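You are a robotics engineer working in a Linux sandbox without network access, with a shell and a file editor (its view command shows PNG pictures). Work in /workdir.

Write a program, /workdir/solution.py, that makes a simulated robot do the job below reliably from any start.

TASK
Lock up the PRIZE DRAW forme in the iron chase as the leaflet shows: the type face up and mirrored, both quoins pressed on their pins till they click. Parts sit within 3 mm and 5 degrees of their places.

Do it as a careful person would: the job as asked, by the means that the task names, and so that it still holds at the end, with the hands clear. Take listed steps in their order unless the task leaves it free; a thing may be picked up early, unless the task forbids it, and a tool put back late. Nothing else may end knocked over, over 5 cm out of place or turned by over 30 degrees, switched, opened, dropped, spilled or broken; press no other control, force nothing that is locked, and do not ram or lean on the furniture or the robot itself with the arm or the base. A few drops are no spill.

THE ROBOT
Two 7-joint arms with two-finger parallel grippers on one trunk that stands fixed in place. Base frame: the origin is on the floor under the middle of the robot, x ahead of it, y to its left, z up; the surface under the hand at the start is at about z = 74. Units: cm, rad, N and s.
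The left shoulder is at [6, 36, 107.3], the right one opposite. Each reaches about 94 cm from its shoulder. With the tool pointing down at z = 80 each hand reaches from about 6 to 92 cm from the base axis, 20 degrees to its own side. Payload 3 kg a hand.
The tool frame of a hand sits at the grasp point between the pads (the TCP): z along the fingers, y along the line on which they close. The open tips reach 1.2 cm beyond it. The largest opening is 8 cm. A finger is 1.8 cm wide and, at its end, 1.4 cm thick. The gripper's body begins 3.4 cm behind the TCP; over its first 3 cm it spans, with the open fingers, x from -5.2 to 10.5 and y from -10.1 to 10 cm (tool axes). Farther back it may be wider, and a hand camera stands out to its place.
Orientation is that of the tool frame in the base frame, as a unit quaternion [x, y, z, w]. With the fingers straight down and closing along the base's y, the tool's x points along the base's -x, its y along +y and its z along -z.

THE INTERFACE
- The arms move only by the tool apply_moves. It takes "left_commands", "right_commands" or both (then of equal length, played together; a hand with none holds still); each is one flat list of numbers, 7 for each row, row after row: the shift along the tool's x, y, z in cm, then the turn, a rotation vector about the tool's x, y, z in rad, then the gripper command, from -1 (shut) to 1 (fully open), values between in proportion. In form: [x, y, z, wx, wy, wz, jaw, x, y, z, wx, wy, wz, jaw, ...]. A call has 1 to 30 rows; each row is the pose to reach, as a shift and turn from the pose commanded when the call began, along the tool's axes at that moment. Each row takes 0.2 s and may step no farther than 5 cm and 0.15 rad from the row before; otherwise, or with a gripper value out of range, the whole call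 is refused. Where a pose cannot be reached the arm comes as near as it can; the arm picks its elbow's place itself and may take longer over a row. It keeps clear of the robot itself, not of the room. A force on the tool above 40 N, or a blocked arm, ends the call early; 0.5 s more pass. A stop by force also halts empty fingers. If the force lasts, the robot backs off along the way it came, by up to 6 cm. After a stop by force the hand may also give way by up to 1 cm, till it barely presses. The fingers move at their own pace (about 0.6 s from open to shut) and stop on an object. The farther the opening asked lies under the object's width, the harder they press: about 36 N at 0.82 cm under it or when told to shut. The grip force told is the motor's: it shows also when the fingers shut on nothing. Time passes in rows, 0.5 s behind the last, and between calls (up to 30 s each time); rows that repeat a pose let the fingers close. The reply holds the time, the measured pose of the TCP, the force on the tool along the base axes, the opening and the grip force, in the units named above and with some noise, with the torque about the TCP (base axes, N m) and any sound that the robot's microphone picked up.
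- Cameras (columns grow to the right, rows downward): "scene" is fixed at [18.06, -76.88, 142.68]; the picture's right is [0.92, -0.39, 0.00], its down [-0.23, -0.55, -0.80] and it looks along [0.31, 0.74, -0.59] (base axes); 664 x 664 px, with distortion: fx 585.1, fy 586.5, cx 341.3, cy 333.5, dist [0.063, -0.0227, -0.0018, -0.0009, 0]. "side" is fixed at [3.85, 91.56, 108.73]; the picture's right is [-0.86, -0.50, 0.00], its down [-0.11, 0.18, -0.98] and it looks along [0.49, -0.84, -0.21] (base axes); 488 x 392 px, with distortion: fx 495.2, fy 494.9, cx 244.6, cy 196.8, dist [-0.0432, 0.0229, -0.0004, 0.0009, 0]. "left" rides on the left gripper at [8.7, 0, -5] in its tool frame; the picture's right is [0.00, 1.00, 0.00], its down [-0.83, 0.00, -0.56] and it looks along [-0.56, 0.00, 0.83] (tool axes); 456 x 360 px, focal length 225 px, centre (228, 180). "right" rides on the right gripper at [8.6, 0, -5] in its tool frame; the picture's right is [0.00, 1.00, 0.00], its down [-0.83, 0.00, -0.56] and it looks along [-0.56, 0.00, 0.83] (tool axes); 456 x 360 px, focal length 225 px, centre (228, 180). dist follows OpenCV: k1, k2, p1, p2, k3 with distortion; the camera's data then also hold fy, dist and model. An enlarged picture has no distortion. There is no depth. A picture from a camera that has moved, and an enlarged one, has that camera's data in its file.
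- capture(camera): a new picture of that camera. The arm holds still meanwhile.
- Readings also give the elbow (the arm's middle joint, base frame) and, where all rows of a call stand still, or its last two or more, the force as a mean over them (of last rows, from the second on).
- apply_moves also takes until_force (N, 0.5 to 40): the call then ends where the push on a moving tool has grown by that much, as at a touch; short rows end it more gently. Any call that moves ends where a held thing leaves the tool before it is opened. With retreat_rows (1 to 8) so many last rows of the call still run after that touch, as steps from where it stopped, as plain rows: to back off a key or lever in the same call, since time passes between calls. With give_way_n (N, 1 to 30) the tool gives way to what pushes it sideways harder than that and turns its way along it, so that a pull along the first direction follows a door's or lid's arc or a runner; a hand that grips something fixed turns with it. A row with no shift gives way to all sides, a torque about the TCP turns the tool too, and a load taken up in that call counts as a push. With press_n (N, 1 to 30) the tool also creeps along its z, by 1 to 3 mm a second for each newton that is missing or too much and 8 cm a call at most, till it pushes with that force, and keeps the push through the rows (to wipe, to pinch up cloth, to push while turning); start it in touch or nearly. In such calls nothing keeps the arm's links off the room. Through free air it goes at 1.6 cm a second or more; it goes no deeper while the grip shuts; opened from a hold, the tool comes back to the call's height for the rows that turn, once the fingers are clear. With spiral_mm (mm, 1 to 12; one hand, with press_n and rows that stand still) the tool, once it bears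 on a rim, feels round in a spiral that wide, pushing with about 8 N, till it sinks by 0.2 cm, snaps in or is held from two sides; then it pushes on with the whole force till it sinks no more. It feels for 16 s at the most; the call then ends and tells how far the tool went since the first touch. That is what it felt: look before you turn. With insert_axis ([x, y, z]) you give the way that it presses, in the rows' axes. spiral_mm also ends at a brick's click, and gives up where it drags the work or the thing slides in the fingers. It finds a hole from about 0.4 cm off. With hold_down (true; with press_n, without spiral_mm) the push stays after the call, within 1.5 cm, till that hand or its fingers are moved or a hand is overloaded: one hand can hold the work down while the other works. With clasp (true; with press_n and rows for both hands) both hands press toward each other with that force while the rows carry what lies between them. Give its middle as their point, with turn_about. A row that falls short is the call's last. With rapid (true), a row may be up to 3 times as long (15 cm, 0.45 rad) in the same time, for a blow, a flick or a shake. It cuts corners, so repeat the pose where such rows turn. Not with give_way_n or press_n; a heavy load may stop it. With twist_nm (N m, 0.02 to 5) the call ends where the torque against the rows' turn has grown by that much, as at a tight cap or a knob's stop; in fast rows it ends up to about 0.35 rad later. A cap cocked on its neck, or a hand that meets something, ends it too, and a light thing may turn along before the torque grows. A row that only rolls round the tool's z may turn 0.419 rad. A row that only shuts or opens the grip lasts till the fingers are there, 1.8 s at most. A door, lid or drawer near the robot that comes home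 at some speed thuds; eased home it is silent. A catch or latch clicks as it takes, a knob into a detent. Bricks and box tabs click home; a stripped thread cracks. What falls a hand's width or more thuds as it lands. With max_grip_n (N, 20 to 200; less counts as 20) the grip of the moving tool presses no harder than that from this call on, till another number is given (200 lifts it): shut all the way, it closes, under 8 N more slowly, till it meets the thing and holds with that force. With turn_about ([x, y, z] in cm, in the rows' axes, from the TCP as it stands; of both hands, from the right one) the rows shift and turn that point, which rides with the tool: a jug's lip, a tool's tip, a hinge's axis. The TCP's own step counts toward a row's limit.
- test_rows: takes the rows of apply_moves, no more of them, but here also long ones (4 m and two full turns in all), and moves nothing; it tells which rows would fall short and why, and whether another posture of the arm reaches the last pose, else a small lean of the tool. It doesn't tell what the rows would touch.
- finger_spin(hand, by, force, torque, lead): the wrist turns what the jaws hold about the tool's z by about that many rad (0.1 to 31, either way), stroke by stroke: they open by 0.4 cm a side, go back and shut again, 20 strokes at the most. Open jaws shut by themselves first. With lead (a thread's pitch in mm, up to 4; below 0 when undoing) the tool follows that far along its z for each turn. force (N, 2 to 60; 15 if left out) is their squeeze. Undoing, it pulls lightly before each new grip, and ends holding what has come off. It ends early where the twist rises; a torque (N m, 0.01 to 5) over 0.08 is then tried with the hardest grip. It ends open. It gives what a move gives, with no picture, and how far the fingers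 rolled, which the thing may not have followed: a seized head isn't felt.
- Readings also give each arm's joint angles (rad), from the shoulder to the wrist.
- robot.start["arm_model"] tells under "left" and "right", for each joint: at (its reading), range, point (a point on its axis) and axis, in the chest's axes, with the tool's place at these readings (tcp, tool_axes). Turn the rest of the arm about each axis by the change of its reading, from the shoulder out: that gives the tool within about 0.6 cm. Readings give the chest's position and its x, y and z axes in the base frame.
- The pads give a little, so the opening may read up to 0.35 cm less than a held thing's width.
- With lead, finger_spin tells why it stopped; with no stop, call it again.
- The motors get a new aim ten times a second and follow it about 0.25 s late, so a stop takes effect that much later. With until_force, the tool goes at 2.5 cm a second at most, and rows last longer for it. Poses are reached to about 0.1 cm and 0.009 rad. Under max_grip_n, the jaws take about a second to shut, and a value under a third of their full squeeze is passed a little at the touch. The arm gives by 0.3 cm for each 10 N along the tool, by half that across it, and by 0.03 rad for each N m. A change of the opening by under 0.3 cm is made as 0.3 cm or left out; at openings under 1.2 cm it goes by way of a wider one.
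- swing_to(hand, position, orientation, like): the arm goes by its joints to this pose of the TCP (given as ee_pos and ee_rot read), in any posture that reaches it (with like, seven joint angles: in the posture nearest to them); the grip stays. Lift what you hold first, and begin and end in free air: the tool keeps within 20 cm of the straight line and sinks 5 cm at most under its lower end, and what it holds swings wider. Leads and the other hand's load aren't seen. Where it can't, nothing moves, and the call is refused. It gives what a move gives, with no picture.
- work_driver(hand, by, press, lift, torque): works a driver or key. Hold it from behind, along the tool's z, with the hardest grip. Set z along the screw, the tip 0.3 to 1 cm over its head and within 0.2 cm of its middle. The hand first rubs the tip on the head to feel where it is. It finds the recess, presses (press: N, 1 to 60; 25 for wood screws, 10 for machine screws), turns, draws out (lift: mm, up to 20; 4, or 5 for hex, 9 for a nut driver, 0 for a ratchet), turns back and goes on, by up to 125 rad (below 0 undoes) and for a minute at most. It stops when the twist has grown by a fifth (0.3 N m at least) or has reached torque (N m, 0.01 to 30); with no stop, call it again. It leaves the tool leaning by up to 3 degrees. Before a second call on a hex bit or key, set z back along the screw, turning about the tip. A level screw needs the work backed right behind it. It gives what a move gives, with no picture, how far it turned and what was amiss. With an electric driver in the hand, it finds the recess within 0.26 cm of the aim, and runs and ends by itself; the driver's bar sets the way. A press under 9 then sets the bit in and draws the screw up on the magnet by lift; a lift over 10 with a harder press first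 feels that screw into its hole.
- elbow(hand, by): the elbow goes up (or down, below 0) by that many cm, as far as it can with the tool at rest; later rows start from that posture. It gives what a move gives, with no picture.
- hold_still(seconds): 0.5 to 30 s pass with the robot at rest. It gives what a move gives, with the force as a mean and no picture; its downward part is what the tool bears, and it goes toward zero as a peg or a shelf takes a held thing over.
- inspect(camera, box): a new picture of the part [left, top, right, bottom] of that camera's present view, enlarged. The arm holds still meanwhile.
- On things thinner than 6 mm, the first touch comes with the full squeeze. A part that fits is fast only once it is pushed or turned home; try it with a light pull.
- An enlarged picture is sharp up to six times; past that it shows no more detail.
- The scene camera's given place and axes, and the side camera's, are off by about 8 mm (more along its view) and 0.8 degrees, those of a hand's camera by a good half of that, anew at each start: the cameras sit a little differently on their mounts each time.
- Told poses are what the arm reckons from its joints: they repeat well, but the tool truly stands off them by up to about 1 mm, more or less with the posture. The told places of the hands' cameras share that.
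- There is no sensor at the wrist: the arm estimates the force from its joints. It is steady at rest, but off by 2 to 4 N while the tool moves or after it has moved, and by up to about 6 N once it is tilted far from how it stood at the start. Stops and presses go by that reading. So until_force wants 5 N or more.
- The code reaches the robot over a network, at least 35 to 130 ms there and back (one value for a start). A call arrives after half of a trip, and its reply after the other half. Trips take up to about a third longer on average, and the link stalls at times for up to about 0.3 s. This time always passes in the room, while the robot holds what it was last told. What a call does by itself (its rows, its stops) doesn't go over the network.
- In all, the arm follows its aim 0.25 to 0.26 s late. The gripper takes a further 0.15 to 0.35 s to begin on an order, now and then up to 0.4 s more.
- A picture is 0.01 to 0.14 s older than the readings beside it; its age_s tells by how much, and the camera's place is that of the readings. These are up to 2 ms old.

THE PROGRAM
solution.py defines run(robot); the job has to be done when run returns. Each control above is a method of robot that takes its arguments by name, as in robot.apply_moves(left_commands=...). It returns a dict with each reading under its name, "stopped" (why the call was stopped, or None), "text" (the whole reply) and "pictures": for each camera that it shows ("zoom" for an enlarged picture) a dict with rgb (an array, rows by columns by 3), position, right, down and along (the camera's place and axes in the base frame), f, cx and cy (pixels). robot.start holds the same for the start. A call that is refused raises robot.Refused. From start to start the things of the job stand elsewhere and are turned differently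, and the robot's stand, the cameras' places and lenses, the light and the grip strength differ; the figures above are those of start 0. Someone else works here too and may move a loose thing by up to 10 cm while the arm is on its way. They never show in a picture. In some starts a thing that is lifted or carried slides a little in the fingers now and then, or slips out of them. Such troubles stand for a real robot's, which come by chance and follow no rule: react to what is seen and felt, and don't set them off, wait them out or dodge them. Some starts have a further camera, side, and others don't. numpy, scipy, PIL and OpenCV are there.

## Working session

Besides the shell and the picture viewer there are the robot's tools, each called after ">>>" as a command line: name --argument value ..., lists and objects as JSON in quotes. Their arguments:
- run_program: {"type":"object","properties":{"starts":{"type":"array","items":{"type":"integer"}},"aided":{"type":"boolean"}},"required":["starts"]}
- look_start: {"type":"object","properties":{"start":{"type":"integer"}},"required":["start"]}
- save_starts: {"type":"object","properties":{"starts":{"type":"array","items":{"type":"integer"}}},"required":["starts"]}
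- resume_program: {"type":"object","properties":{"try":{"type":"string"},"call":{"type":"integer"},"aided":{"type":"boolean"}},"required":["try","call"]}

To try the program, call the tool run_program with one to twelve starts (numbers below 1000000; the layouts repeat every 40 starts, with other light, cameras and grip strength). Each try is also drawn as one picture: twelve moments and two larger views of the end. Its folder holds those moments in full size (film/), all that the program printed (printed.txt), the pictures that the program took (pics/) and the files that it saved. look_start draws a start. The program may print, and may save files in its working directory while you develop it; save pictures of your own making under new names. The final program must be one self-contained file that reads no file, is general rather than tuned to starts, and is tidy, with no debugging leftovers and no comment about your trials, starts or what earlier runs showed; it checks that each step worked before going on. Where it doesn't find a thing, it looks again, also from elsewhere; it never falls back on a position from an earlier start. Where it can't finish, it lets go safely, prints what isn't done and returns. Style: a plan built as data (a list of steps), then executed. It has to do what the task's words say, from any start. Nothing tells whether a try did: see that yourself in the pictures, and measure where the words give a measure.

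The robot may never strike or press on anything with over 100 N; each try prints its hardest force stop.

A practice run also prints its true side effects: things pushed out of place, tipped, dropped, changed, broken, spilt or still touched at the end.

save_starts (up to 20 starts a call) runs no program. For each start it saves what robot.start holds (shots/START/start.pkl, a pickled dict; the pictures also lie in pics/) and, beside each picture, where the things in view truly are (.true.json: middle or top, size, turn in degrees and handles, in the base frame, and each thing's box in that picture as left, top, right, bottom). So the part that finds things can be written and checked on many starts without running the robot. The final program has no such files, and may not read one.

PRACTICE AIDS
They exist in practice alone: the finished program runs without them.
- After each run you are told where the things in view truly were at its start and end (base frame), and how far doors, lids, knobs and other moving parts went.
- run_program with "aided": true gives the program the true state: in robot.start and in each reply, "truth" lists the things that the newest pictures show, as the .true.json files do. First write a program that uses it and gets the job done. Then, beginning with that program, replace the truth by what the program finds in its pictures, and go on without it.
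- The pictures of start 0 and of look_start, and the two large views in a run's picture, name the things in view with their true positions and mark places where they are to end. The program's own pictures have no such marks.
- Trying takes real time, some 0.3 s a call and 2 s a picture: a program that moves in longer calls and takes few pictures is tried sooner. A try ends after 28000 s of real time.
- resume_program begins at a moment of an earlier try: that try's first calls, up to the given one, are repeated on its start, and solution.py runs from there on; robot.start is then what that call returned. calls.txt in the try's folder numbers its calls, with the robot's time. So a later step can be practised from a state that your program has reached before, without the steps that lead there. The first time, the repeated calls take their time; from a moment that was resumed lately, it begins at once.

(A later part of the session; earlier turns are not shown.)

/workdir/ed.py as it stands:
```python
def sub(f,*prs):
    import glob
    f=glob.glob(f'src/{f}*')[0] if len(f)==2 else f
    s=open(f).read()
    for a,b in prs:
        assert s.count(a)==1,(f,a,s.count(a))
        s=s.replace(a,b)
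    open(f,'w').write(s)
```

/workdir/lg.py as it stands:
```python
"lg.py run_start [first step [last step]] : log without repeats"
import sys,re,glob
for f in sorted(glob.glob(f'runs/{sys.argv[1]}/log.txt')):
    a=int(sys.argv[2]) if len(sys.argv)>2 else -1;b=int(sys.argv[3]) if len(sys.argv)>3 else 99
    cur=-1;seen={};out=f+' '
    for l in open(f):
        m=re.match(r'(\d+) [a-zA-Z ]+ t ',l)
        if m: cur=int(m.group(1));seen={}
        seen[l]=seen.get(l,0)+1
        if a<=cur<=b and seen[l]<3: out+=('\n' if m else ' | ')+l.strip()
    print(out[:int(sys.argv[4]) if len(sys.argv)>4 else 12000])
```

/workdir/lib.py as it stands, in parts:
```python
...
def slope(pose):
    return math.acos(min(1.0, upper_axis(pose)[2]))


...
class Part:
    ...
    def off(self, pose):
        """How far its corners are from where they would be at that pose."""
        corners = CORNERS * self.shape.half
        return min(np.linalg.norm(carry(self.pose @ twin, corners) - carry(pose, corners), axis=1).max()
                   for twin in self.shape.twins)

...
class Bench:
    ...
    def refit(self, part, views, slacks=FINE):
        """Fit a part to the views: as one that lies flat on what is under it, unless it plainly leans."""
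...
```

```bash
cd /workdir && cat src/p7_work.py; cat x6.py
```

```text
# ---------------------------------------------------------------- doing the job

TRIES = 40  # moves and looks that one step may take
SLACK = 0.45  # the most that the quoins can take up


class Compositor(Surveyor):
    """Carries out the steps. After every move it looks again and chooses the next from what it sees."""

    def __init__(self, robot):
        super().__init__(robot)
        self.planner = Planner(self.bench, self.hands)
        self.done, self.counts = {}, defaultdict(Counter)
        self.last_seen = None

    def lose(self, part, why):
        if part in self.bench.loose:
            self.bench.loose.remove(part)
        self.last_seen = where(part.pose)
        raise Setback(f'the {part.kind} {why}')

    def confirm(self, hand, part):
        """From just over the part, make sure of what it is and how it lies."""
        before, earlier = part.pose, part.views
        view = hand.view(where(part.pose), part.shape.radius + 2)
        self.bench.refit(part, [view])
        print('   hover', round(part.score, 2), where(part.pose) - where(before), round(slope(part.pose), 3))  # DEBUG
        if part.score < (LIKELY if part.off(before) < 0.6 else SURE):
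            self.lose(part, 'is not where it was')
        views = [view, *earlier] if part.off(before) < 0.6 + (slope(part.pose) > 0.01) else [view]
        if slope(part.pose) > 0.01:
            self.bench.refit(part, views)
        part.views = views[-5:]
        if not part.is_gauged and self.bench.second_guess(part, views):
            self.bench.admit(part)
            raise Setback(f'a closer look shows how the {part.kind} truly lies')

    def pick(self, grasp):
        hand, part = self.use(grasp.hand), grasp.part
        print('   grasp', hand.name, where(inverse(grasp.grip)), 'lean', round(lean_of(grasp.tool), 2), 'open', round(grasp.opening, 2))  # DEBUG
        self.planner.tried[manner(hand, grasp.grip)] += 0.7
        self.planner.tried[lie(part.pose)] += 0.7
        self.travel(hand, grasp.tool @ shift(-HOVER * Z), grasp.opening)
        self.confirm(hand, part)
        found = self.planner.approach(hand, part, grasp.grip)
        if not found:
            raise Setback(f'there is no room for the fingers at the {part.kind}')
        grasp = found[1]
        if abs(grasp.opening - hand.jaws) > 0.1:
            hand.set_jaws(grasp.opening)
        if hand.descend(grasp.tool @ shift(-2.5 * Z), grasp.tool) > 0.25:
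            self.lose(part, 'or something next to it was in the way')
        if not hand.shuts_on(width_in(grasp.grip, part.shape)):
            self.lose(part, 'is not square between the fingers')
        self.bench.loose.remove(part)
        hand.hold(part, grasp.grip)
        hand.move(shift(LIFT * Z) @ hand.aim, pace=1.5)

    def check_load(self, hand):
        """See how the part sits in the fingers now. Gives the view."""
        part, view, fits = hand.load, hand.view(), []
        if hand.opening < width_in(hand.grip, part.shape) - 0.6:
            raise Setback(f'the {part.kind} has slipped out')
        for x, z, pitch in itertools.product((0, -0.6, 0.6), (0, 0.5), (0, -0.2, 0.2)):
            guess = view.tool @ shift([x, 0, z]) @ turn(pitch * Y) @ hand.grip
            fits.append(fit(part.shape, guess, [view], (0.3, 0.03, 0.2, 0.003, 0.1, 0.003), frame=view.tool))
            if fits[0][0] > SURE:
                break
        score, pose = max(fits, key=lambda each: each[0] + 0.15 * (each is fits[0]))
        print('   in hand', round(fits[0][0], 2), round(score, 2), where(inverse(view.tool) @ pose) - where(hand.grip), turn_between(hand.grip, inverse(view.tool) @ pose)[1:2])  # DEBUG
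        if score > LIKELY / 2:
            hand.grip = inverse(view.tool) @ pose
        part.pose = view.tool @ hand.grip
        return view

    def let_go(self, hand, play=RELEASE):
        part, hand.load = hand.load, None
        part.pose, part.score = levelled(hand.pose @ hand.grip), 0
        self.bench.settle(part)
        self.bench.loose.append(part)
        hand.move(between(hand.aim, hand.pose, 1.2))
        hand.set_jaws(width_in(hand.grip, part.shape) + play)
        hand.move(shift(LIFT * Z) @ hand.aim, pace=1.5)

    def put_in(self, hand, step):
        """Bring the held part down in the chase."""
        def course():
            found = Landing(self.planner, part, step)(hand, hand.grip)
            if not found:
                raise Setback(f'the {step.kind} cannot go in as it is held')
            return found[1]

        def sole(tool):
            return sole_height(inverse(self.bench.chase) @ tool @ hand.grip, part.shape)

        part = hand.load
        self.travel(hand, shift((LIFT - FLOOR_THICKNESS - sole(course()[0])) * Z) @ course()[0])
        view = self.check_load(hand)
        self.bench.follow_chase(view, where(part.pose) - 3 * Z, [part.box.grown(0.1)], trust=0.45)
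        entry, *slides = course()
        if length(turn_between(hand.aim, entry)) > 1:
            raise Setback(f'the {step.kind} has to go in the other way round')
        print('   landing', where(inverse(self.bench.chase) @ slides[-1] @ hand.grip) - step.place)  # DEBUG
        if hand.descend(moved_to(entry, [*entry[:2, 3], hand.aim[2, 3] - 0.3]), entry, pace=0.35) > 0.2:
            raise Setback(f'the {step.kind} came down on something')
        for pose in slides:
            hand.creep(pose, pace=0.2)
        if step.on_pin:
            along = self.bench.chase[:3, :3] @ np.cross(Z, step.thrust)
            for by in (0.25, -0.25, 0.5, -0.5, None):
                if sole(hand.pose) < sole(slides[-1]) + 0.17:
                    break
                if by is None or sole(hand.pose) > PIN_HEIGHT + 0.3:
                    raise Setback(f'the {step.kind} does not find its pin')
                hand.creep(slides[-2], shift(by * along) @ slides[-2], shift(by * along) @ slides[-1], pace=0.2)
        self.let_go(hand)

    def lay_down(self, hand, spots):
        """Lay the held part on one of the spots. Tells whether there was a way to."""
        found = self.planner.laying(hand.load, spots, hand, hand.grip)
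        if found:
            held = found[1] @ hand.grip
            self.planner.tried[lie(held)] += 0.3
            print('   lay', hand.name, where(held), slope(held), lean_of(found[1]))  # DEBUG
            self.travel(hand, shift(LIFT * Z) @ found[1])
            self.check_load(hand)
            hand.descend(shift(1.5 * Z) @ held @ inverse(hand.grip), held @ inverse(hand.grip), pace=0.35)
            self.let_go(hand, 3 * RELEASE)
        return bool(found)

    def hand_over(self, giver, step):
        """Pass the held bar to the other hand, so that it is held with its top to the palm."""
        def plan():
            found = self.planner.handover(Landing(self.planner, part, step), giver, giver.grip)
            if not found:
                raise Setback(f'the {part.kind} cannot be passed on as it is held')
            return found[1]

        taker, part = self.other(giver), giver.load
        self.travel(giver, plan()[0])
        self.check_load(giver)
        grip = plan()[1]
        tool, width = part.pose @ inverse(grip), width_in(grip, part.shape)
        print('   handover', giver.name, where(inverse(giver.grip)), where(inverse(grip)))  # DEBUG
        try:
            self.travel(taker, tool @ shift(5 * X - 8 * Z), width + 2.5)
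            taker.move(tool @ shift(-4 * Z), pace=1.5)
            if taker.descend(tool) > 0.25 or not taker.shuts_on(width):
                raise Setback(f'the {taker.name} hand missed the {part.kind}')
            taker.hold(part, grip)
            giver.load = None
        finally:
            free, self.hand = (giver, taker) if taker.load else (taker, giver)
            free.set_jaws(WIDE_OPEN / 2 + width)
            free.move(free.aim @ shift(-4 * Z), free.aim @ shift(5 * X - 8 * Z), pace=1.5)
            self.park(free)

    def deliver(self, hand, step):
        """Take the held part into the chase, or else one move nearer to that."""
        planner, part = self.planner, hand.load
        if part.kind == step.kind and self.counts[step]['carries'] < 3:
            self.counts[step]['carries'] += 1
            landing = Landing(planner, part, step)
            if landing(hand, hand.grip):
                return self.put_in(hand, step)
            if part.shape.is_bar and planner.handover(landing, hand, hand.grip):
                return self.hand_over(hand, step)
            if self.lay_down(hand, planner.stages(part, step)):
                return None
        return self.put_by(hand)

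    def put_by(self, hand):
        """Lay the held part on any free spot, if possible face up."""
        for attitude in (0 * X, *PI / 2 * np.array([X, -X, Y, -Y]), PI * X):
            if self.lay_down(hand, self.planner.spots(hand.load, turn(attitude))):
                return
        raise Setback(f'there is nowhere to lay the {hand.load.kind} down')

    def fetch(self, parts, step):
        """Take up one of the parts, with the grip that leads to the chase by the shortest way."""
        for ways in itertools.zip_longest(*[self.planner.grasps(part, step) for part in parts]):
            if any(ways):
                self.counts[step]['carries'] = self.counts[step]['clicks'] = 0
                return self.pick(min(filter(None, ways), key=FIRST)[1])
        self.counts[step]['misses'] += 1
        if self.counts[step]['misses'] % 4 == 1:
            self.lose(parts[0], 'cannot be taken as it seems to lie')
        return self.drag(parts[0], self.planner.way_out(parts[0]))

    def drag(self, part, stroke):
        """Move the part with the fingertips on its top, where they have no room beside it."""
        found = self.planner.touch(part, stroke)
        if not found:
            raise Setback(f'no hand gets at the {part.kind}')
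        hand, tool = found
        print('   drag', hand.name, where(tool), stroke)  # DEBUG
        self.travel(self.use(hand), shift(3 * Z) @ tool, 0)
        hand.descend(shift(-0.5 * Z) @ tool, pace=0.3)
        part.pose, part.score = shift(stroke) @ part.pose, 0
        hand.move(hand.aim, pause=3, press_n=6)
        hand.move(shift(stroke) @ hand.aim, pace=0.3, press_n=6)
        hand.move(shift(3 * Z) @ hand.aim, pace=1.0)

    def push(self, part, step, way):
        stroke = self.lag(part, step, way) * self.bench.chase[:3, :3] @ way
        found = self.planner.push(part, step, way)
        if not found:
            self.drag(part, stroke + OVERSHOOT * unit(stroke))
            return
        hand, opening, start, end = found
        print('   push', way, hand.name, opening, where(inverse(self.bench.chase) @ start), round(heading((inverse(self.bench.chase) @ end)[:3, 0]), 1))  # DEBUG
        self.travel(self.use(hand), shift(3.5 * Z) @ start, opening)
        part.score = 0
        if hand.descend(start) > 0.2:
            raise Setback('the fingers came down on something')
        hand.creep(end, pace=0.2)
        part.pose = shift(stroke) @ part.pose
        back = shift(-0.55 * unit(stroke)) @ end
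        hand.move(back, pace=0.2, pause=1)
        hand.move(shift(LIFT * Z) @ back, pace=1.5)

    def press(self, part, force):
        """Press a quoin home with the shut fingers."""
        found = self.planner.touch(part)
        if not found:
            raise Setback(f'no hand gets at the {part.kind}')
        hand, tool = found
        self.travel(self.use(hand), shift(3 * Z) @ tool, 0)
        part.score = 0
        hand.descend(shift(-1.0 * Z) @ tool, pace=0.3)
        print('   touch', where(inverse(self.bench.chase) @ hand.pose))  # DEBUG
        hand.move(shift(-2.0 * Z) @ hand.aim, pace=0.1, until_force=force, pause=2)
        print('   press', where(inverse(self.bench.chase) @ hand.pose), hand.reply.get('heard'))  # DEBUG
        hand.move(shift(3 * Z) @ tool, pace=1.0)

    def check(self, part):
        """Look at a part that has just been handled."""
        bench, point = self.bench, where(part.pose)
        is_inside = (abs(carry(inverse(bench.chase), point)) < INNER)[:2].all()
        view = self.look(*((0.3 * point + 0.7 * where(bench.chase), 11.5) if is_inside else (point, part.shape.radius + 3)))
        if not view:
            self.lose(part, 'is out of sight')
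        if is_inside:
            bench.follow_chase(view, point)
            for other in bench.forme:
                bench.is_there(other, [view])
        bench.refit(part, [view], FINE if is_inside else COARSE)
        print('   seen', round(part.score, 2), round(slope(part.pose), 2))  # DEBUG
        if part.score < (LIKELY / 2 if is_inside else LIKELY):
            self.lose(part, 'is not where it was put')

    def lag(self, part, step, way):
        """How far the part's hindmost corner is from where it belongs, in this direction of the chase."""
        corners = carry(inverse(self.bench.chase) @ part.pose, CORNERS * part.shape.half)
        return (step.place - way * part.shape.half) @ way - (corners @ way).min()

    def is_near(self, part, step):
        """Does the part lie on the chase's floor, so that pushes bring it to its place?"""
        place = self.bench.chase @ shift(step.place)
        x, y, z = carry(inverse(place), where(part.pose))
        is_square = min(length(turn_between(place, part.pose @ twin)) for twin in part.shape.twins) < 0.25
        if step.on_pin:
            return is_square and math.hypot(x, y) < 0.4 and z < PIN_HEIGHT
        return is_square and -0.3 < x < (SLACK if step.spans_chase else 3) and -3 < y < 0.3 and z < 0.15 and slope(part.pose) < 0.03

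    def seat(self, part, step):
        """Push or press a part that lies near its place; if it needs no more of that, the step is done."""
        count = self.counts[step]
        print('   lag', [round(self.lag(part, step, way), 2) for way in (Y, -X)])  # DEBUG
        if step.on_pin and not count['clicks']:
            count['presses'] += 1
            force = (None, 28, 33, 36)[count['presses'] % 4]
            return self.press(part, force) if force else self.fetch([part], step)
        for name, way in () if step.on_pin else (('head', Y), ('left', -X))[:2 - step.spans_chase]:
            if self.lag(part, step, way) > min(0.18 + 0.05 * count[name], SLACK):
                count[name] += 1
                return self.push(part, step, way) if count[name] % 6 else self.fetch([part], step)
        self.bench.loose.remove(part)
        self.bench.forme.append(part)
        self.done[step] = part
        self.planner.tried.clear()
        return self.audit() if step.on_pin or step.spans_chase else None

    def audit(self):
        """Look over the whole forme. A step whose part has left its place has to be done again."""
        bench = self.bench
        views = list(filter(None, [self.look(carry(bench.chase, x * X), 10, 22, 0.0) for x in (-7, 7)]))
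        for view in views:
            bench.follow_chase(view, where(bench.chase))
        for step, part in list(self.done.items()) if views else ():
            if not (bench.is_there(part, best_views(views, where(part.pose))) and self.is_near(part, step)):
                print(f'the {part.kind} has left its place')
                part.score = 0
                bench.forme.remove(self.done.pop(step))
                bench.loose.append(part)
        print('   audit', max([self.lag(part, step, way) for step, part in self.done.items() for way in (Y, -X)], default=0))  # DEBUG

    def advance(self, step):
        """Make the one move that the step needs next."""
        bench = self.bench
        parts = [part for part in bench.loose if part.kind == step.kind]
        if self.hand.load:
            self.deliver(self.use(self.hand), step)
        elif unseen := [part for part in bench.loose if not part.score]:
            self.check(unseen[0])
        elif self.last_seen is not None or not parts:
            point, self.last_seen = self.last_seen, None
            self.hunt(point)
        elif self.counts[step]['tries'] > 10 * (1 + self.counts[step]['audits']):
            self.counts[step]['audits'] += 1
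            self.audit()
        elif inside := [part for part in parts if self.is_near(part, step)]:
            self.seat(inside[0], step)
        else:
            self.fetch(parts, step)

    def recover(self):
        """Get the hand clear after a setback."""
        hand = self.hand
        if hand.load:
            hand.set_jaws(0)
            if hand.opening < 0.6:
                self.last_seen, hand.load = where(hand.pose @ hand.grip), None
        hand.move(shift(np.clip(self.bench.stone[2, 3] + 7.5 - hand.aim[2, 3], 0, 7) * Z) @ hand.aim, pace=1.5)

    def carry_out(self, plan):
        while step := next((step for step in plan if step not in self.done), None):
            begin(self, step)  # DEBUG
            self.counts[step]['tries'] += 1
            if self.counts[step]['tries'] > TRIES:
                raise Setback(f'the {step.kind} does not go into its place')
            try:
                self.advance(step)
            except (Setback, self.robot.Refused) as setback:
                print(f'{step.kind}: {setback}')
                with contextlib.suppress(Setback, self.robot.Refused):
                    self.recover()
            for hand in self.hands:
                self.counts[step]['clicks'] += hand.clicks
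                hand.clicks = 0

    def withdraw(self):
        """Lay down what is still held, and take the hands clear."""
        for hand in sorted(self.hands, key=lambda hand: bool(hand.load)):
            with contextlib.suppress(Setback, self.robot.Refused):
                if hand.load:
                    self.put_by(hand)
            with contextlib.suppress(Setback, self.robot.Refused):
                if hand.load:
                    hand.creep(moved_to(hand.aim, [*hand.aim[:2, 3], TABLE_HEIGHT]))
                    self.let_go(hand)
                self.park(hand)


def run(robot):
    compositor = Compositor(robot)
    HOOK(compositor)  # DEBUG
    try:
        compositor.take_stock()
        compositor.carry_out(PLAN)
    except (Setback, robot.Refused) as setback:
        print(f'Giving up: {setback}.')
    finally:
        compositor.withdraw()
        left = [step.kind for step in PLAN if step not in compositor.done]
        print('Not in place: ' + ', '.join(left) + '.' if left else 'The forme is locked up.')
_put_in=Compositor.put_in;_DROPS={}
def put_in(self,hand,step):
    if not _DROPS:
        rng=np.random.default_rng(int(abs(self.robot.start['left_ee_pos'][0])*100)+SEED)
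        _DROPS.update({int(k):rng.uniform(.55,1) for k in rng.choice(np.arange(3,18),4,replace=False)});_DROPS[-1]=0
    share=_DROPS.pop(PLAN.index(step),None)
    if share is None: return _put_in(self,hand,step)
    over=shift(3.6*Z)@Landing(self.planner,hand.load,step)(hand,hand.grip)[1][0]
    r=[hand.aim,*self.route(hand,over)]
    poses=[p for a,b in zip(r,r[1:]) for p in hand.course(a,b)]
    hand.move(*poses[:math.ceil(share*len(poses))])
    print(f'{step.kind}: INJECT',where(inverse(self.bench.chase)@hand.pose@hand.grip))
    hand.set_jaws(hand.opening+1);hand.set_jaws(0)
    raise Setback('dropped')
Compositor.put_in=put_in
SEED=0
```

```bash
cd /workdir && cp -r src src_v7 && python - <<'E'
from ed import sub
sub('p7',("""        views = [view, *earlier] if part.off(before) < 0.6 + (slope(part.pose) > 0.01) else [view]
        if slope(part.pose) > 0.01:
            self.bench.refit(part, views)
""","""        steeper = max(part.pose, before, key=slope)
        views = [view, *earlier] if part.off(before) < 0.6 + (slope(steeper) > 0.01) else [view]
        if slope(steeper) > 0.01 and len(views) > 1:  # one view alone tells little of a lean
            part.pose = steeper
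            self.bench.refit(part, views)
"""))
E
python build.py dbg.py x3.py && time python smoke.py 2>&1 | tail -n 5; python build.py dbg.py x3.py x6.py; cat x3.py; cat sm.py
```

```text
done 18
_run=run;_S=[]
def HOOK(S): _S.append(S);TAG[0]='stock'
def run(robot):
    try: _run(robot)
    except Exception as e: print(traceback.format_exc()[-900:]);builtins.print(repr(e))
    builtins.print('done',len(_S[0].done))
    dump(_S[0])
"sm.py run : one line per try with the moves made"
import sys,re,glob
for f in sorted(glob.glob(f'runs/{sys.argv[1]}*/log.txt')):
    o=[];cur=[];head='stock'
    def flush():
        s=' '.join(cur)
        if not re.fullmatch(r'g[lr]',s): o.append(head+':'+s)
    for l in open(f):
        m=re.match(r'(\d+) ([a-zA-Z ]+) t ([\d.]+)',l)
        w=l.split()
        if m: flush();cur=[];head=f'{m.group(1)}@{float(m.group(3)):.0f}'
        elif l.startswith('   '):
            if w[0]=='grasp': cur.append('g'+w[1][0])
            elif w[0]=='push': cur.append('py' if w[1]=='[0' else 'px')
            elif w[0] in('lay','drag','handover','press','unwind'): cur.append(w[0])
            elif w[0]=='recognise': cur.append('rec('+' '.join(x[:5] for x in w[4:-1])+')')
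        elif re.match(r'([A-Z]|star|quad|reglet|\w+ bar|\w+ quoin): |the |Giv|The|Trace|\w+Error',l): cur.append('<'+l.strip().split(': ')[-1].replace('the ','')[:48]+'>')
    flush();print(f[5:-8],' | '.join(o)[:int(sys.argv[2]) if len(sys.argv)>2 else 1200])
real	1m28.313s
user	1m27.992s
sys	0m0.188s
```

>>> run_program --starts '[24,41,46,47,49]'

```text
start 24: the program ran to its end; ended at 1387 s after 685 calls; force stops 0; side effects: none; picture: runs/028_start24/film.png
truly, at the start (base frame, cm): letter p block middle [75.9, 32.2, 76.4], turned 64.0 degrees; letter r block middle [44.7, 24.0, 76.1], turned 105.0 degrees; letter i block middle [74.0, 13.7, 76.4], turned 40.0 degrees; letter z block middle [64.0, 45.7, 75.4], turned -97.0 degrees; letter e block middle [51.1, 38.4, 76.4], turned -174.0 degrees; star ornament middle [45.9, 15.1, 76.4], turned -118.0 degrees; letter d block middle [44.4, 41.2, 75.8], turned -179.0 degrees; letter r block middle [57.8, 39.0, 76.4], turned 154.0 degrees; letter a block middle [73.1, 41.0, 76.4], turned 146.0 degrees; letter w block middle [63.6, 24.9, 76.4], turned 101.0 degrees; metal quad middle [54.3, 24.8, 76.0], turned -139.0 degrees; long furniture bar middle [54.9, -13.7, 76.0], turned -3.0 degrees; long furniture bar middle [63.2, -20.3, 76.0], turned 0.0 degrees; thin reglet middle [71.4, -24.7, 76.0], turned -175.0 degrees; short furniture bar middle [76.2, -32.6, 76.0], turned -134.0 degrees; short furniture bar middle [54.4, -25.8, 76.0], turned 70.0 degrees
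truly, at the end (base frame, cm): letter p block middle [64.2, -2.3, 76.8], turned -90.0 degrees; letter r block middle [57.9, 1.3, 76.8], turned -90.0 degrees; letter i block middle [64.2, 3.5, 76.8], turned 90.0 degrees; letter z block middle [64.2, 5.8, 76.8], turned -90.0 degrees; letter e block middle [64.2, 8.6, 76.8], turned -90.0 degrees; star ornament middle [64.2, 12.0, 76.8], turned -90.0 degrees; letter d block middle [57.9, -2.1, 76.8], turned -90.0 degrees; letter r block middle [64.2, 0.9, 76.8], turned -90.0 degrees; letter a block middle [57.9, 4.8, 76.8], turned -90.0 degrees; letter w block middle [57.9, 9.2, 76.8], turned -90.0 degrees; metal quad middle [57.9, 12.8, 76.4], turned -90.0 degrees; long furniture bar middle [54.5, 4.1, 76.4], turned -90.0 degrees; long furniture bar middle [67.6, 4.1, 76.4], turned 90.0 degrees; thin reglet middle [61.0, 5.1, 76.4], turned 90.0 degrees; short furniture bar middle [61.0, -4.9, 76.4], turned -90.0 degrees; short furniture bar middle [61.0, 15.0, 76.4], turned -90.0 degrees
done 18

start 41: the program ran to its end; ended at 2309 s after 1312 calls; force stops 0; side effects: fm short quoin on the floor; picture: runs/028_start41/film.png
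truly, at the start (base frame, cm): letter p block middle [65.2, 19.1, 76.4], turned -179.0 degrees; letter r block middle [44.4, 23.9, 76.4], turned 4.0 degrees; letter i block middle [34.9, 14.3, 76.1], turned -72.0 degrees; letter z block middle [51.4, 44.2, 76.0], turned -58.0 degrees; letter e block middle [41.3, 41.1, 76.4], turned 180.0 degrees; star ornament middle [56.1, 29.7, 76.4], turned -176.0 degrees; letter d block middle [57.1, 22.1, 76.4], turned 104.0 degrees; letter r block middle [47.3, 36.6, 76.4], turned 100.0 degrees; letter a block middle [34.6, 40.0, 76.0], turned 92.0 degrees; letter w block middle [67.6, 31.7, 76.1], turned -45.0 degrees; metal quad middle [67.5, 41.9, 75.7], turned -87.0 degrees; long furniture bar middle [53.2, -15.5, 76.0], turned 0.0 degrees; long furniture bar middle [53.2, -20.3, 76.0], turned 0.0 degrees; thin reglet middle [55.7, -24.9, 76.0], turned 0.0 degrees; short furniture bar middle [61.6, -30.8, 76.0], turned 100.0 degrees; short furniture bar middle [39.1, -33.8, 76.0], turned 176.0 degrees
truly, at the end (base frame, cm): letter p block middle [54.3, -2.3, 76.8], turned -90.0 degrees; letter r block middle [54.3, 0.9, 76.8], turned -90.0 degrees; letter i block middle [54.3, 3.4, 76.8], turned -90.0 degrees; letter z block middle [54.3, 5.8, 76.8], turned -90.0 degrees; letter e block middle [54.3, 8.6, 76.8], turned -90.0 degrees; star ornament middle [54.3, 11.9, 76.8], turned -90.0 degrees; letter d block middle [47.9, -2.3, 76.8], turned -90.0 degrees; letter r block middle [47.9, 1.2, 76.8], turned -90.0 degrees; letter a block middle [47.9, 4.7, 76.8], turned -90.0 degrees; letter w block middle [47.9, 9.1, 76.8], turned -90.0 degrees; metal quad middle [47.9, 12.8, 76.4], turned -90.0 degrees; long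 furniture bar middle [57.6, 4.1, 76.4], turned -90.0 degrees; long furniture bar middle [44.5, 4.0, 76.4], turned -90.0 degrees; thin reglet middle [51.1, 5.0, 76.4], turned -90.0 degrees; short furniture bar middle [51.1, 15.0, 76.4], turned 90.0 degrees; short furniture bar middle [51.1, -5.0, 76.4], turned -90.0 degrees
SystemError('time cap')
done 17

start 46: the program ran to its end; ended at 1379 s after 693 calls; force stops 0; side effects: none; picture: runs/028_start46/film.png
truly, at the start (base frame, cm): letter p block middle [57.7, 38.0, 76.4], turned 152.0 degrees; letter r block middle [71.6, 30.0, 76.4], turned 15.0 degrees; letter i block middle [73.4, 1.0, 76.4], turned 2.0 degrees; letter z block middle [47.0, 43.9, 76.1], turned 132.0 degrees; letter e block middle [47.6, 35.8, 76.4], turned -44.0 degrees; star ornament middle [46.0, 12.3, 76.4], turned 109.0 degrees; letter d block middle [51.2, 24.3, 76.4], turned -172.0 degrees; letter r block middle [67.7, 38.9, 76.4], turned -17.0 degrees; letter a block middle [59.2, 22.5, 76.4], turned 168.0 degrees; letter w block middle [65.3, 31.5, 76.4], turned -90.0 degrees; metal quad middle [71.8, 21.5, 76.0], turned 43.0 degrees; long furniture bar middle [66.4, -14.8, 76.0], turned -7.0 degrees; long furniture bar middle [63.2, -20.3, 76.0], turned 0.0 degrees; thin reglet middle [58.8, -30.9, 76.0], turned -42.0 degrees; short furniture bar middle [75.8, -30.9, 76.0], turned -79.0 degrees; short furniture bar middle [46.0, -23.7, 76.0], turned 23.0 degrees
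truly, at the end (base frame, cm): letter p block middle [64.2, -2.3, 76.8], turned -90.0 degrees; letter r block middle [64.2, 0.9, 76.8], turned -90.0 degrees; letter i block middle [64.2, 3.5, 76.8], turned 90.0 degrees; letter z block middle [64.2, 5.8, 76.8], turned -90.0 degrees; letter e block middle [64.2, 8.6, 76.8], turned -90.0 degrees; star ornament middle [64.2, 12.0, 76.8], turned -90.0 degrees; letter d block middle [57.8, -2.1, 76.8], turned -90.0 degrees; letter r block middle [57.8, 1.3, 76.8], turned -90.0 degrees; letter a block middle [57.8, 4.8, 76.8], turned -90.0 degrees; letter w block middle [57.8, 9.2, 76.8], turned -90.0 degrees; metal quad middle [57.8, 12.8, 76.4], turned -90.0 degrees; long furniture bar middle [67.6, 4.1, 76.4], turned -90.0 degrees; long furniture bar middle [54.4, 4.1, 76.4], turned 90.0 degrees; thin reglet middle [61.0, 5.1, 76.4], turned 90.0 degrees; short furniture bar middle [61.0, -4.9, 76.4], turned -90.0 degrees; short furniture bar middle [61.0, 15.0, 76.4], turned 90.0 degrees
done 18

start 47: the program ran to its end; ended at 2084 s after 1047 calls; force stops 1, the hardest at 40 N; side effects: none; picture: runs/028_start47/film.png
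truly, at the start (base frame, cm): letter p block middle [63.1, 31.5, 76.4], turned -90.0 degrees; letter r block middle [41.5, 24.3, 76.4], turned -23.0 degrees; letter i block middle [54.5, 33.0, 76.4], turned 99.0 degrees; letter z block middle [55.2, 41.0, 76.4], turned -44.0 degrees; letter e block middle [37.7, 40.3, 76.4], turned -54.0 degrees; star ornament middle [48.7, 22.3, 76.4], turned 34.0 degrees; letter d block middle [45.4, 33.2, 76.4], turned 78.0 degrees; letter r block middle [63.1, 38.5, 76.4], turned -90.0 degrees; letter a block middle [47.8, 44.2, 76.0], turned 55.0 degrees; letter w block middle [62.7, 23.8, 76.4], turned -74.0 degrees; metal quad middle [67.0, 44.2, 75.3], turned 68.0 degrees; long furniture bar middle [53.2, -15.5, 76.0], turned 0.0 degrees; long furniture bar middle [53.2, -20.3, 76.0], turned 0.0 degrees; thin reglet middle [55.7, -24.9, 76.0], turned 0.0 degrees; short furniture bar middle [57.6, -33.3, 76.0], turned -173.0 degrees; short furniture bar middle [39.0, -28.4, 76.0], turned -122.0 degrees
truly, at the end (base frame, cm): letter p block middle [54.2, -2.3, 76.8], turned -90.0 degrees; letter r block middle [47.9, 1.3, 76.8], turned -90.0 degrees; letter i block middle [54.2, 3.4, 76.8], turned 90.0 degrees; letter z block middle [54.2, 5.8, 76.8], turned -90.0 degrees; letter e block middle [54.2, 8.6, 76.8], turned -90.0 degrees; star ornament middle [54.2, 11.9, 76.8], turned -90.0 degrees; letter d block middle [47.9, -2.1, 76.8], turned -90.0 degrees; letter r block middle [54.2, 0.9, 76.8], turned -90.0 degrees; letter a block middle [47.9, 4.8, 76.8], turned -90.0 degrees; letter w block middle [47.9, 9.1, 76.8], turned -90.0 degrees; metal quad middle [47.9, 12.8, 76.4], turned -90.0 degrees; long furniture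 bar middle [57.6, 4.1, 76.4], turned 90.0 degrees; long furniture bar middle [44.5, 4.0, 76.4], turned 90.0 degrees; thin reglet middle [51.1, 5.0, 76.4], turned 90.0 degrees; short furniture bar middle [51.1, 15.0, 76.4], turned -90.0 degrees; short furniture bar middle [51.0, -5.0, 76.4], turned 90.0 degrees
done 18

start 49: the program ran to its end; ended at 2308 s after 988 calls; force stops 0; side effects: none; picture: runs/028_start49/film.png
truly, at the start (base frame, cm): letter p block middle [67.3, 38.8, 76.4], turned 0.0 degrees; letter r block middle [44.4, 19.0, 75.8], turned 179.0 degrees; letter i block middle [58.1, 21.2, 76.4], turned 71.0 degrees; letter z block middle [76.2, 37.4, 76.4], turned -136.0 degrees; letter e block middle [50.1, 33.9, 76.4], turned -18.0 degrees; star ornament middle [47.7, 26.5, 76.4], turned 99.0 degrees; letter d block middle [65.9, 21.2, 76.4], turned -178.0 degrees; letter r block middle [76.1, 16.0, 76.4], turned -167.0 degrees; letter a block middle [53.2, 44.0, 76.1], turned -161.0 degrees; letter w block middle [63.4, 30.3, 76.4], turned -43.0 degrees; metal quad middle [74.7, 23.2, 76.0], turned 37.0 degrees; long furniture bar middle [56.4, -15.2, 76.0], turned -173.0 degrees; long furniture bar middle [63.2, -20.3, 76.0], turned 0.0 degrees; thin reglet middle [65.7, -24.9, 76.0], turned 0.0 degrees; short furniture bar middle [77.2, -31.7, 75.9], turned 92.0 degrees; short furniture bar middle [52.9, -33.2, 76.0], turned 156.0 degrees
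truly, at the end (base frame, cm): letter p block middle [64.2, -2.3, 76.8], turned -90.0 degrees; letter r block middle [64.2, 0.9, 76.8], turned -90.0 degrees; letter i block middle [64.2, 3.5, 76.8], turned 90.0 degrees; letter z block middle [64.2, 5.8, 76.8], turned -90.0 degrees; letter e block middle [64.2, 8.6, 76.8], turned -90.0 degrees; star ornament middle [64.2, 12.0, 76.8], turned -90.0 degrees; letter d block middle [57.8, -2.1, 76.8], turned -90.0 degrees; letter r block middle [57.9, 1.3, 76.8], turned -90.0 degrees; letter a block middle [57.9, 4.8, 76.8], turned -90.0 degrees; letter w block middle [57.9, 9.2, 76.8], turned -90.0 degrees; metal quad middle [57.9, 12.8, 76.4], turned 90.0 degrees; long furniture bar middle [54.5, 4.1, 76.4], turned -90.0 degrees; long furniture bar middle [67.6, 4.1, 76.4], turned -90.0 degrees; thin reglet middle [61.0, 5.1, 76.4], turned -90.0 degrees; short furniture bar middle [61.0, -5.0, 76.4], turned 90.0 degrees; short furniture bar middle [61.0, 15.0, 76.4], turned -90.0 degrees
SystemError('time cap')
done 16
```

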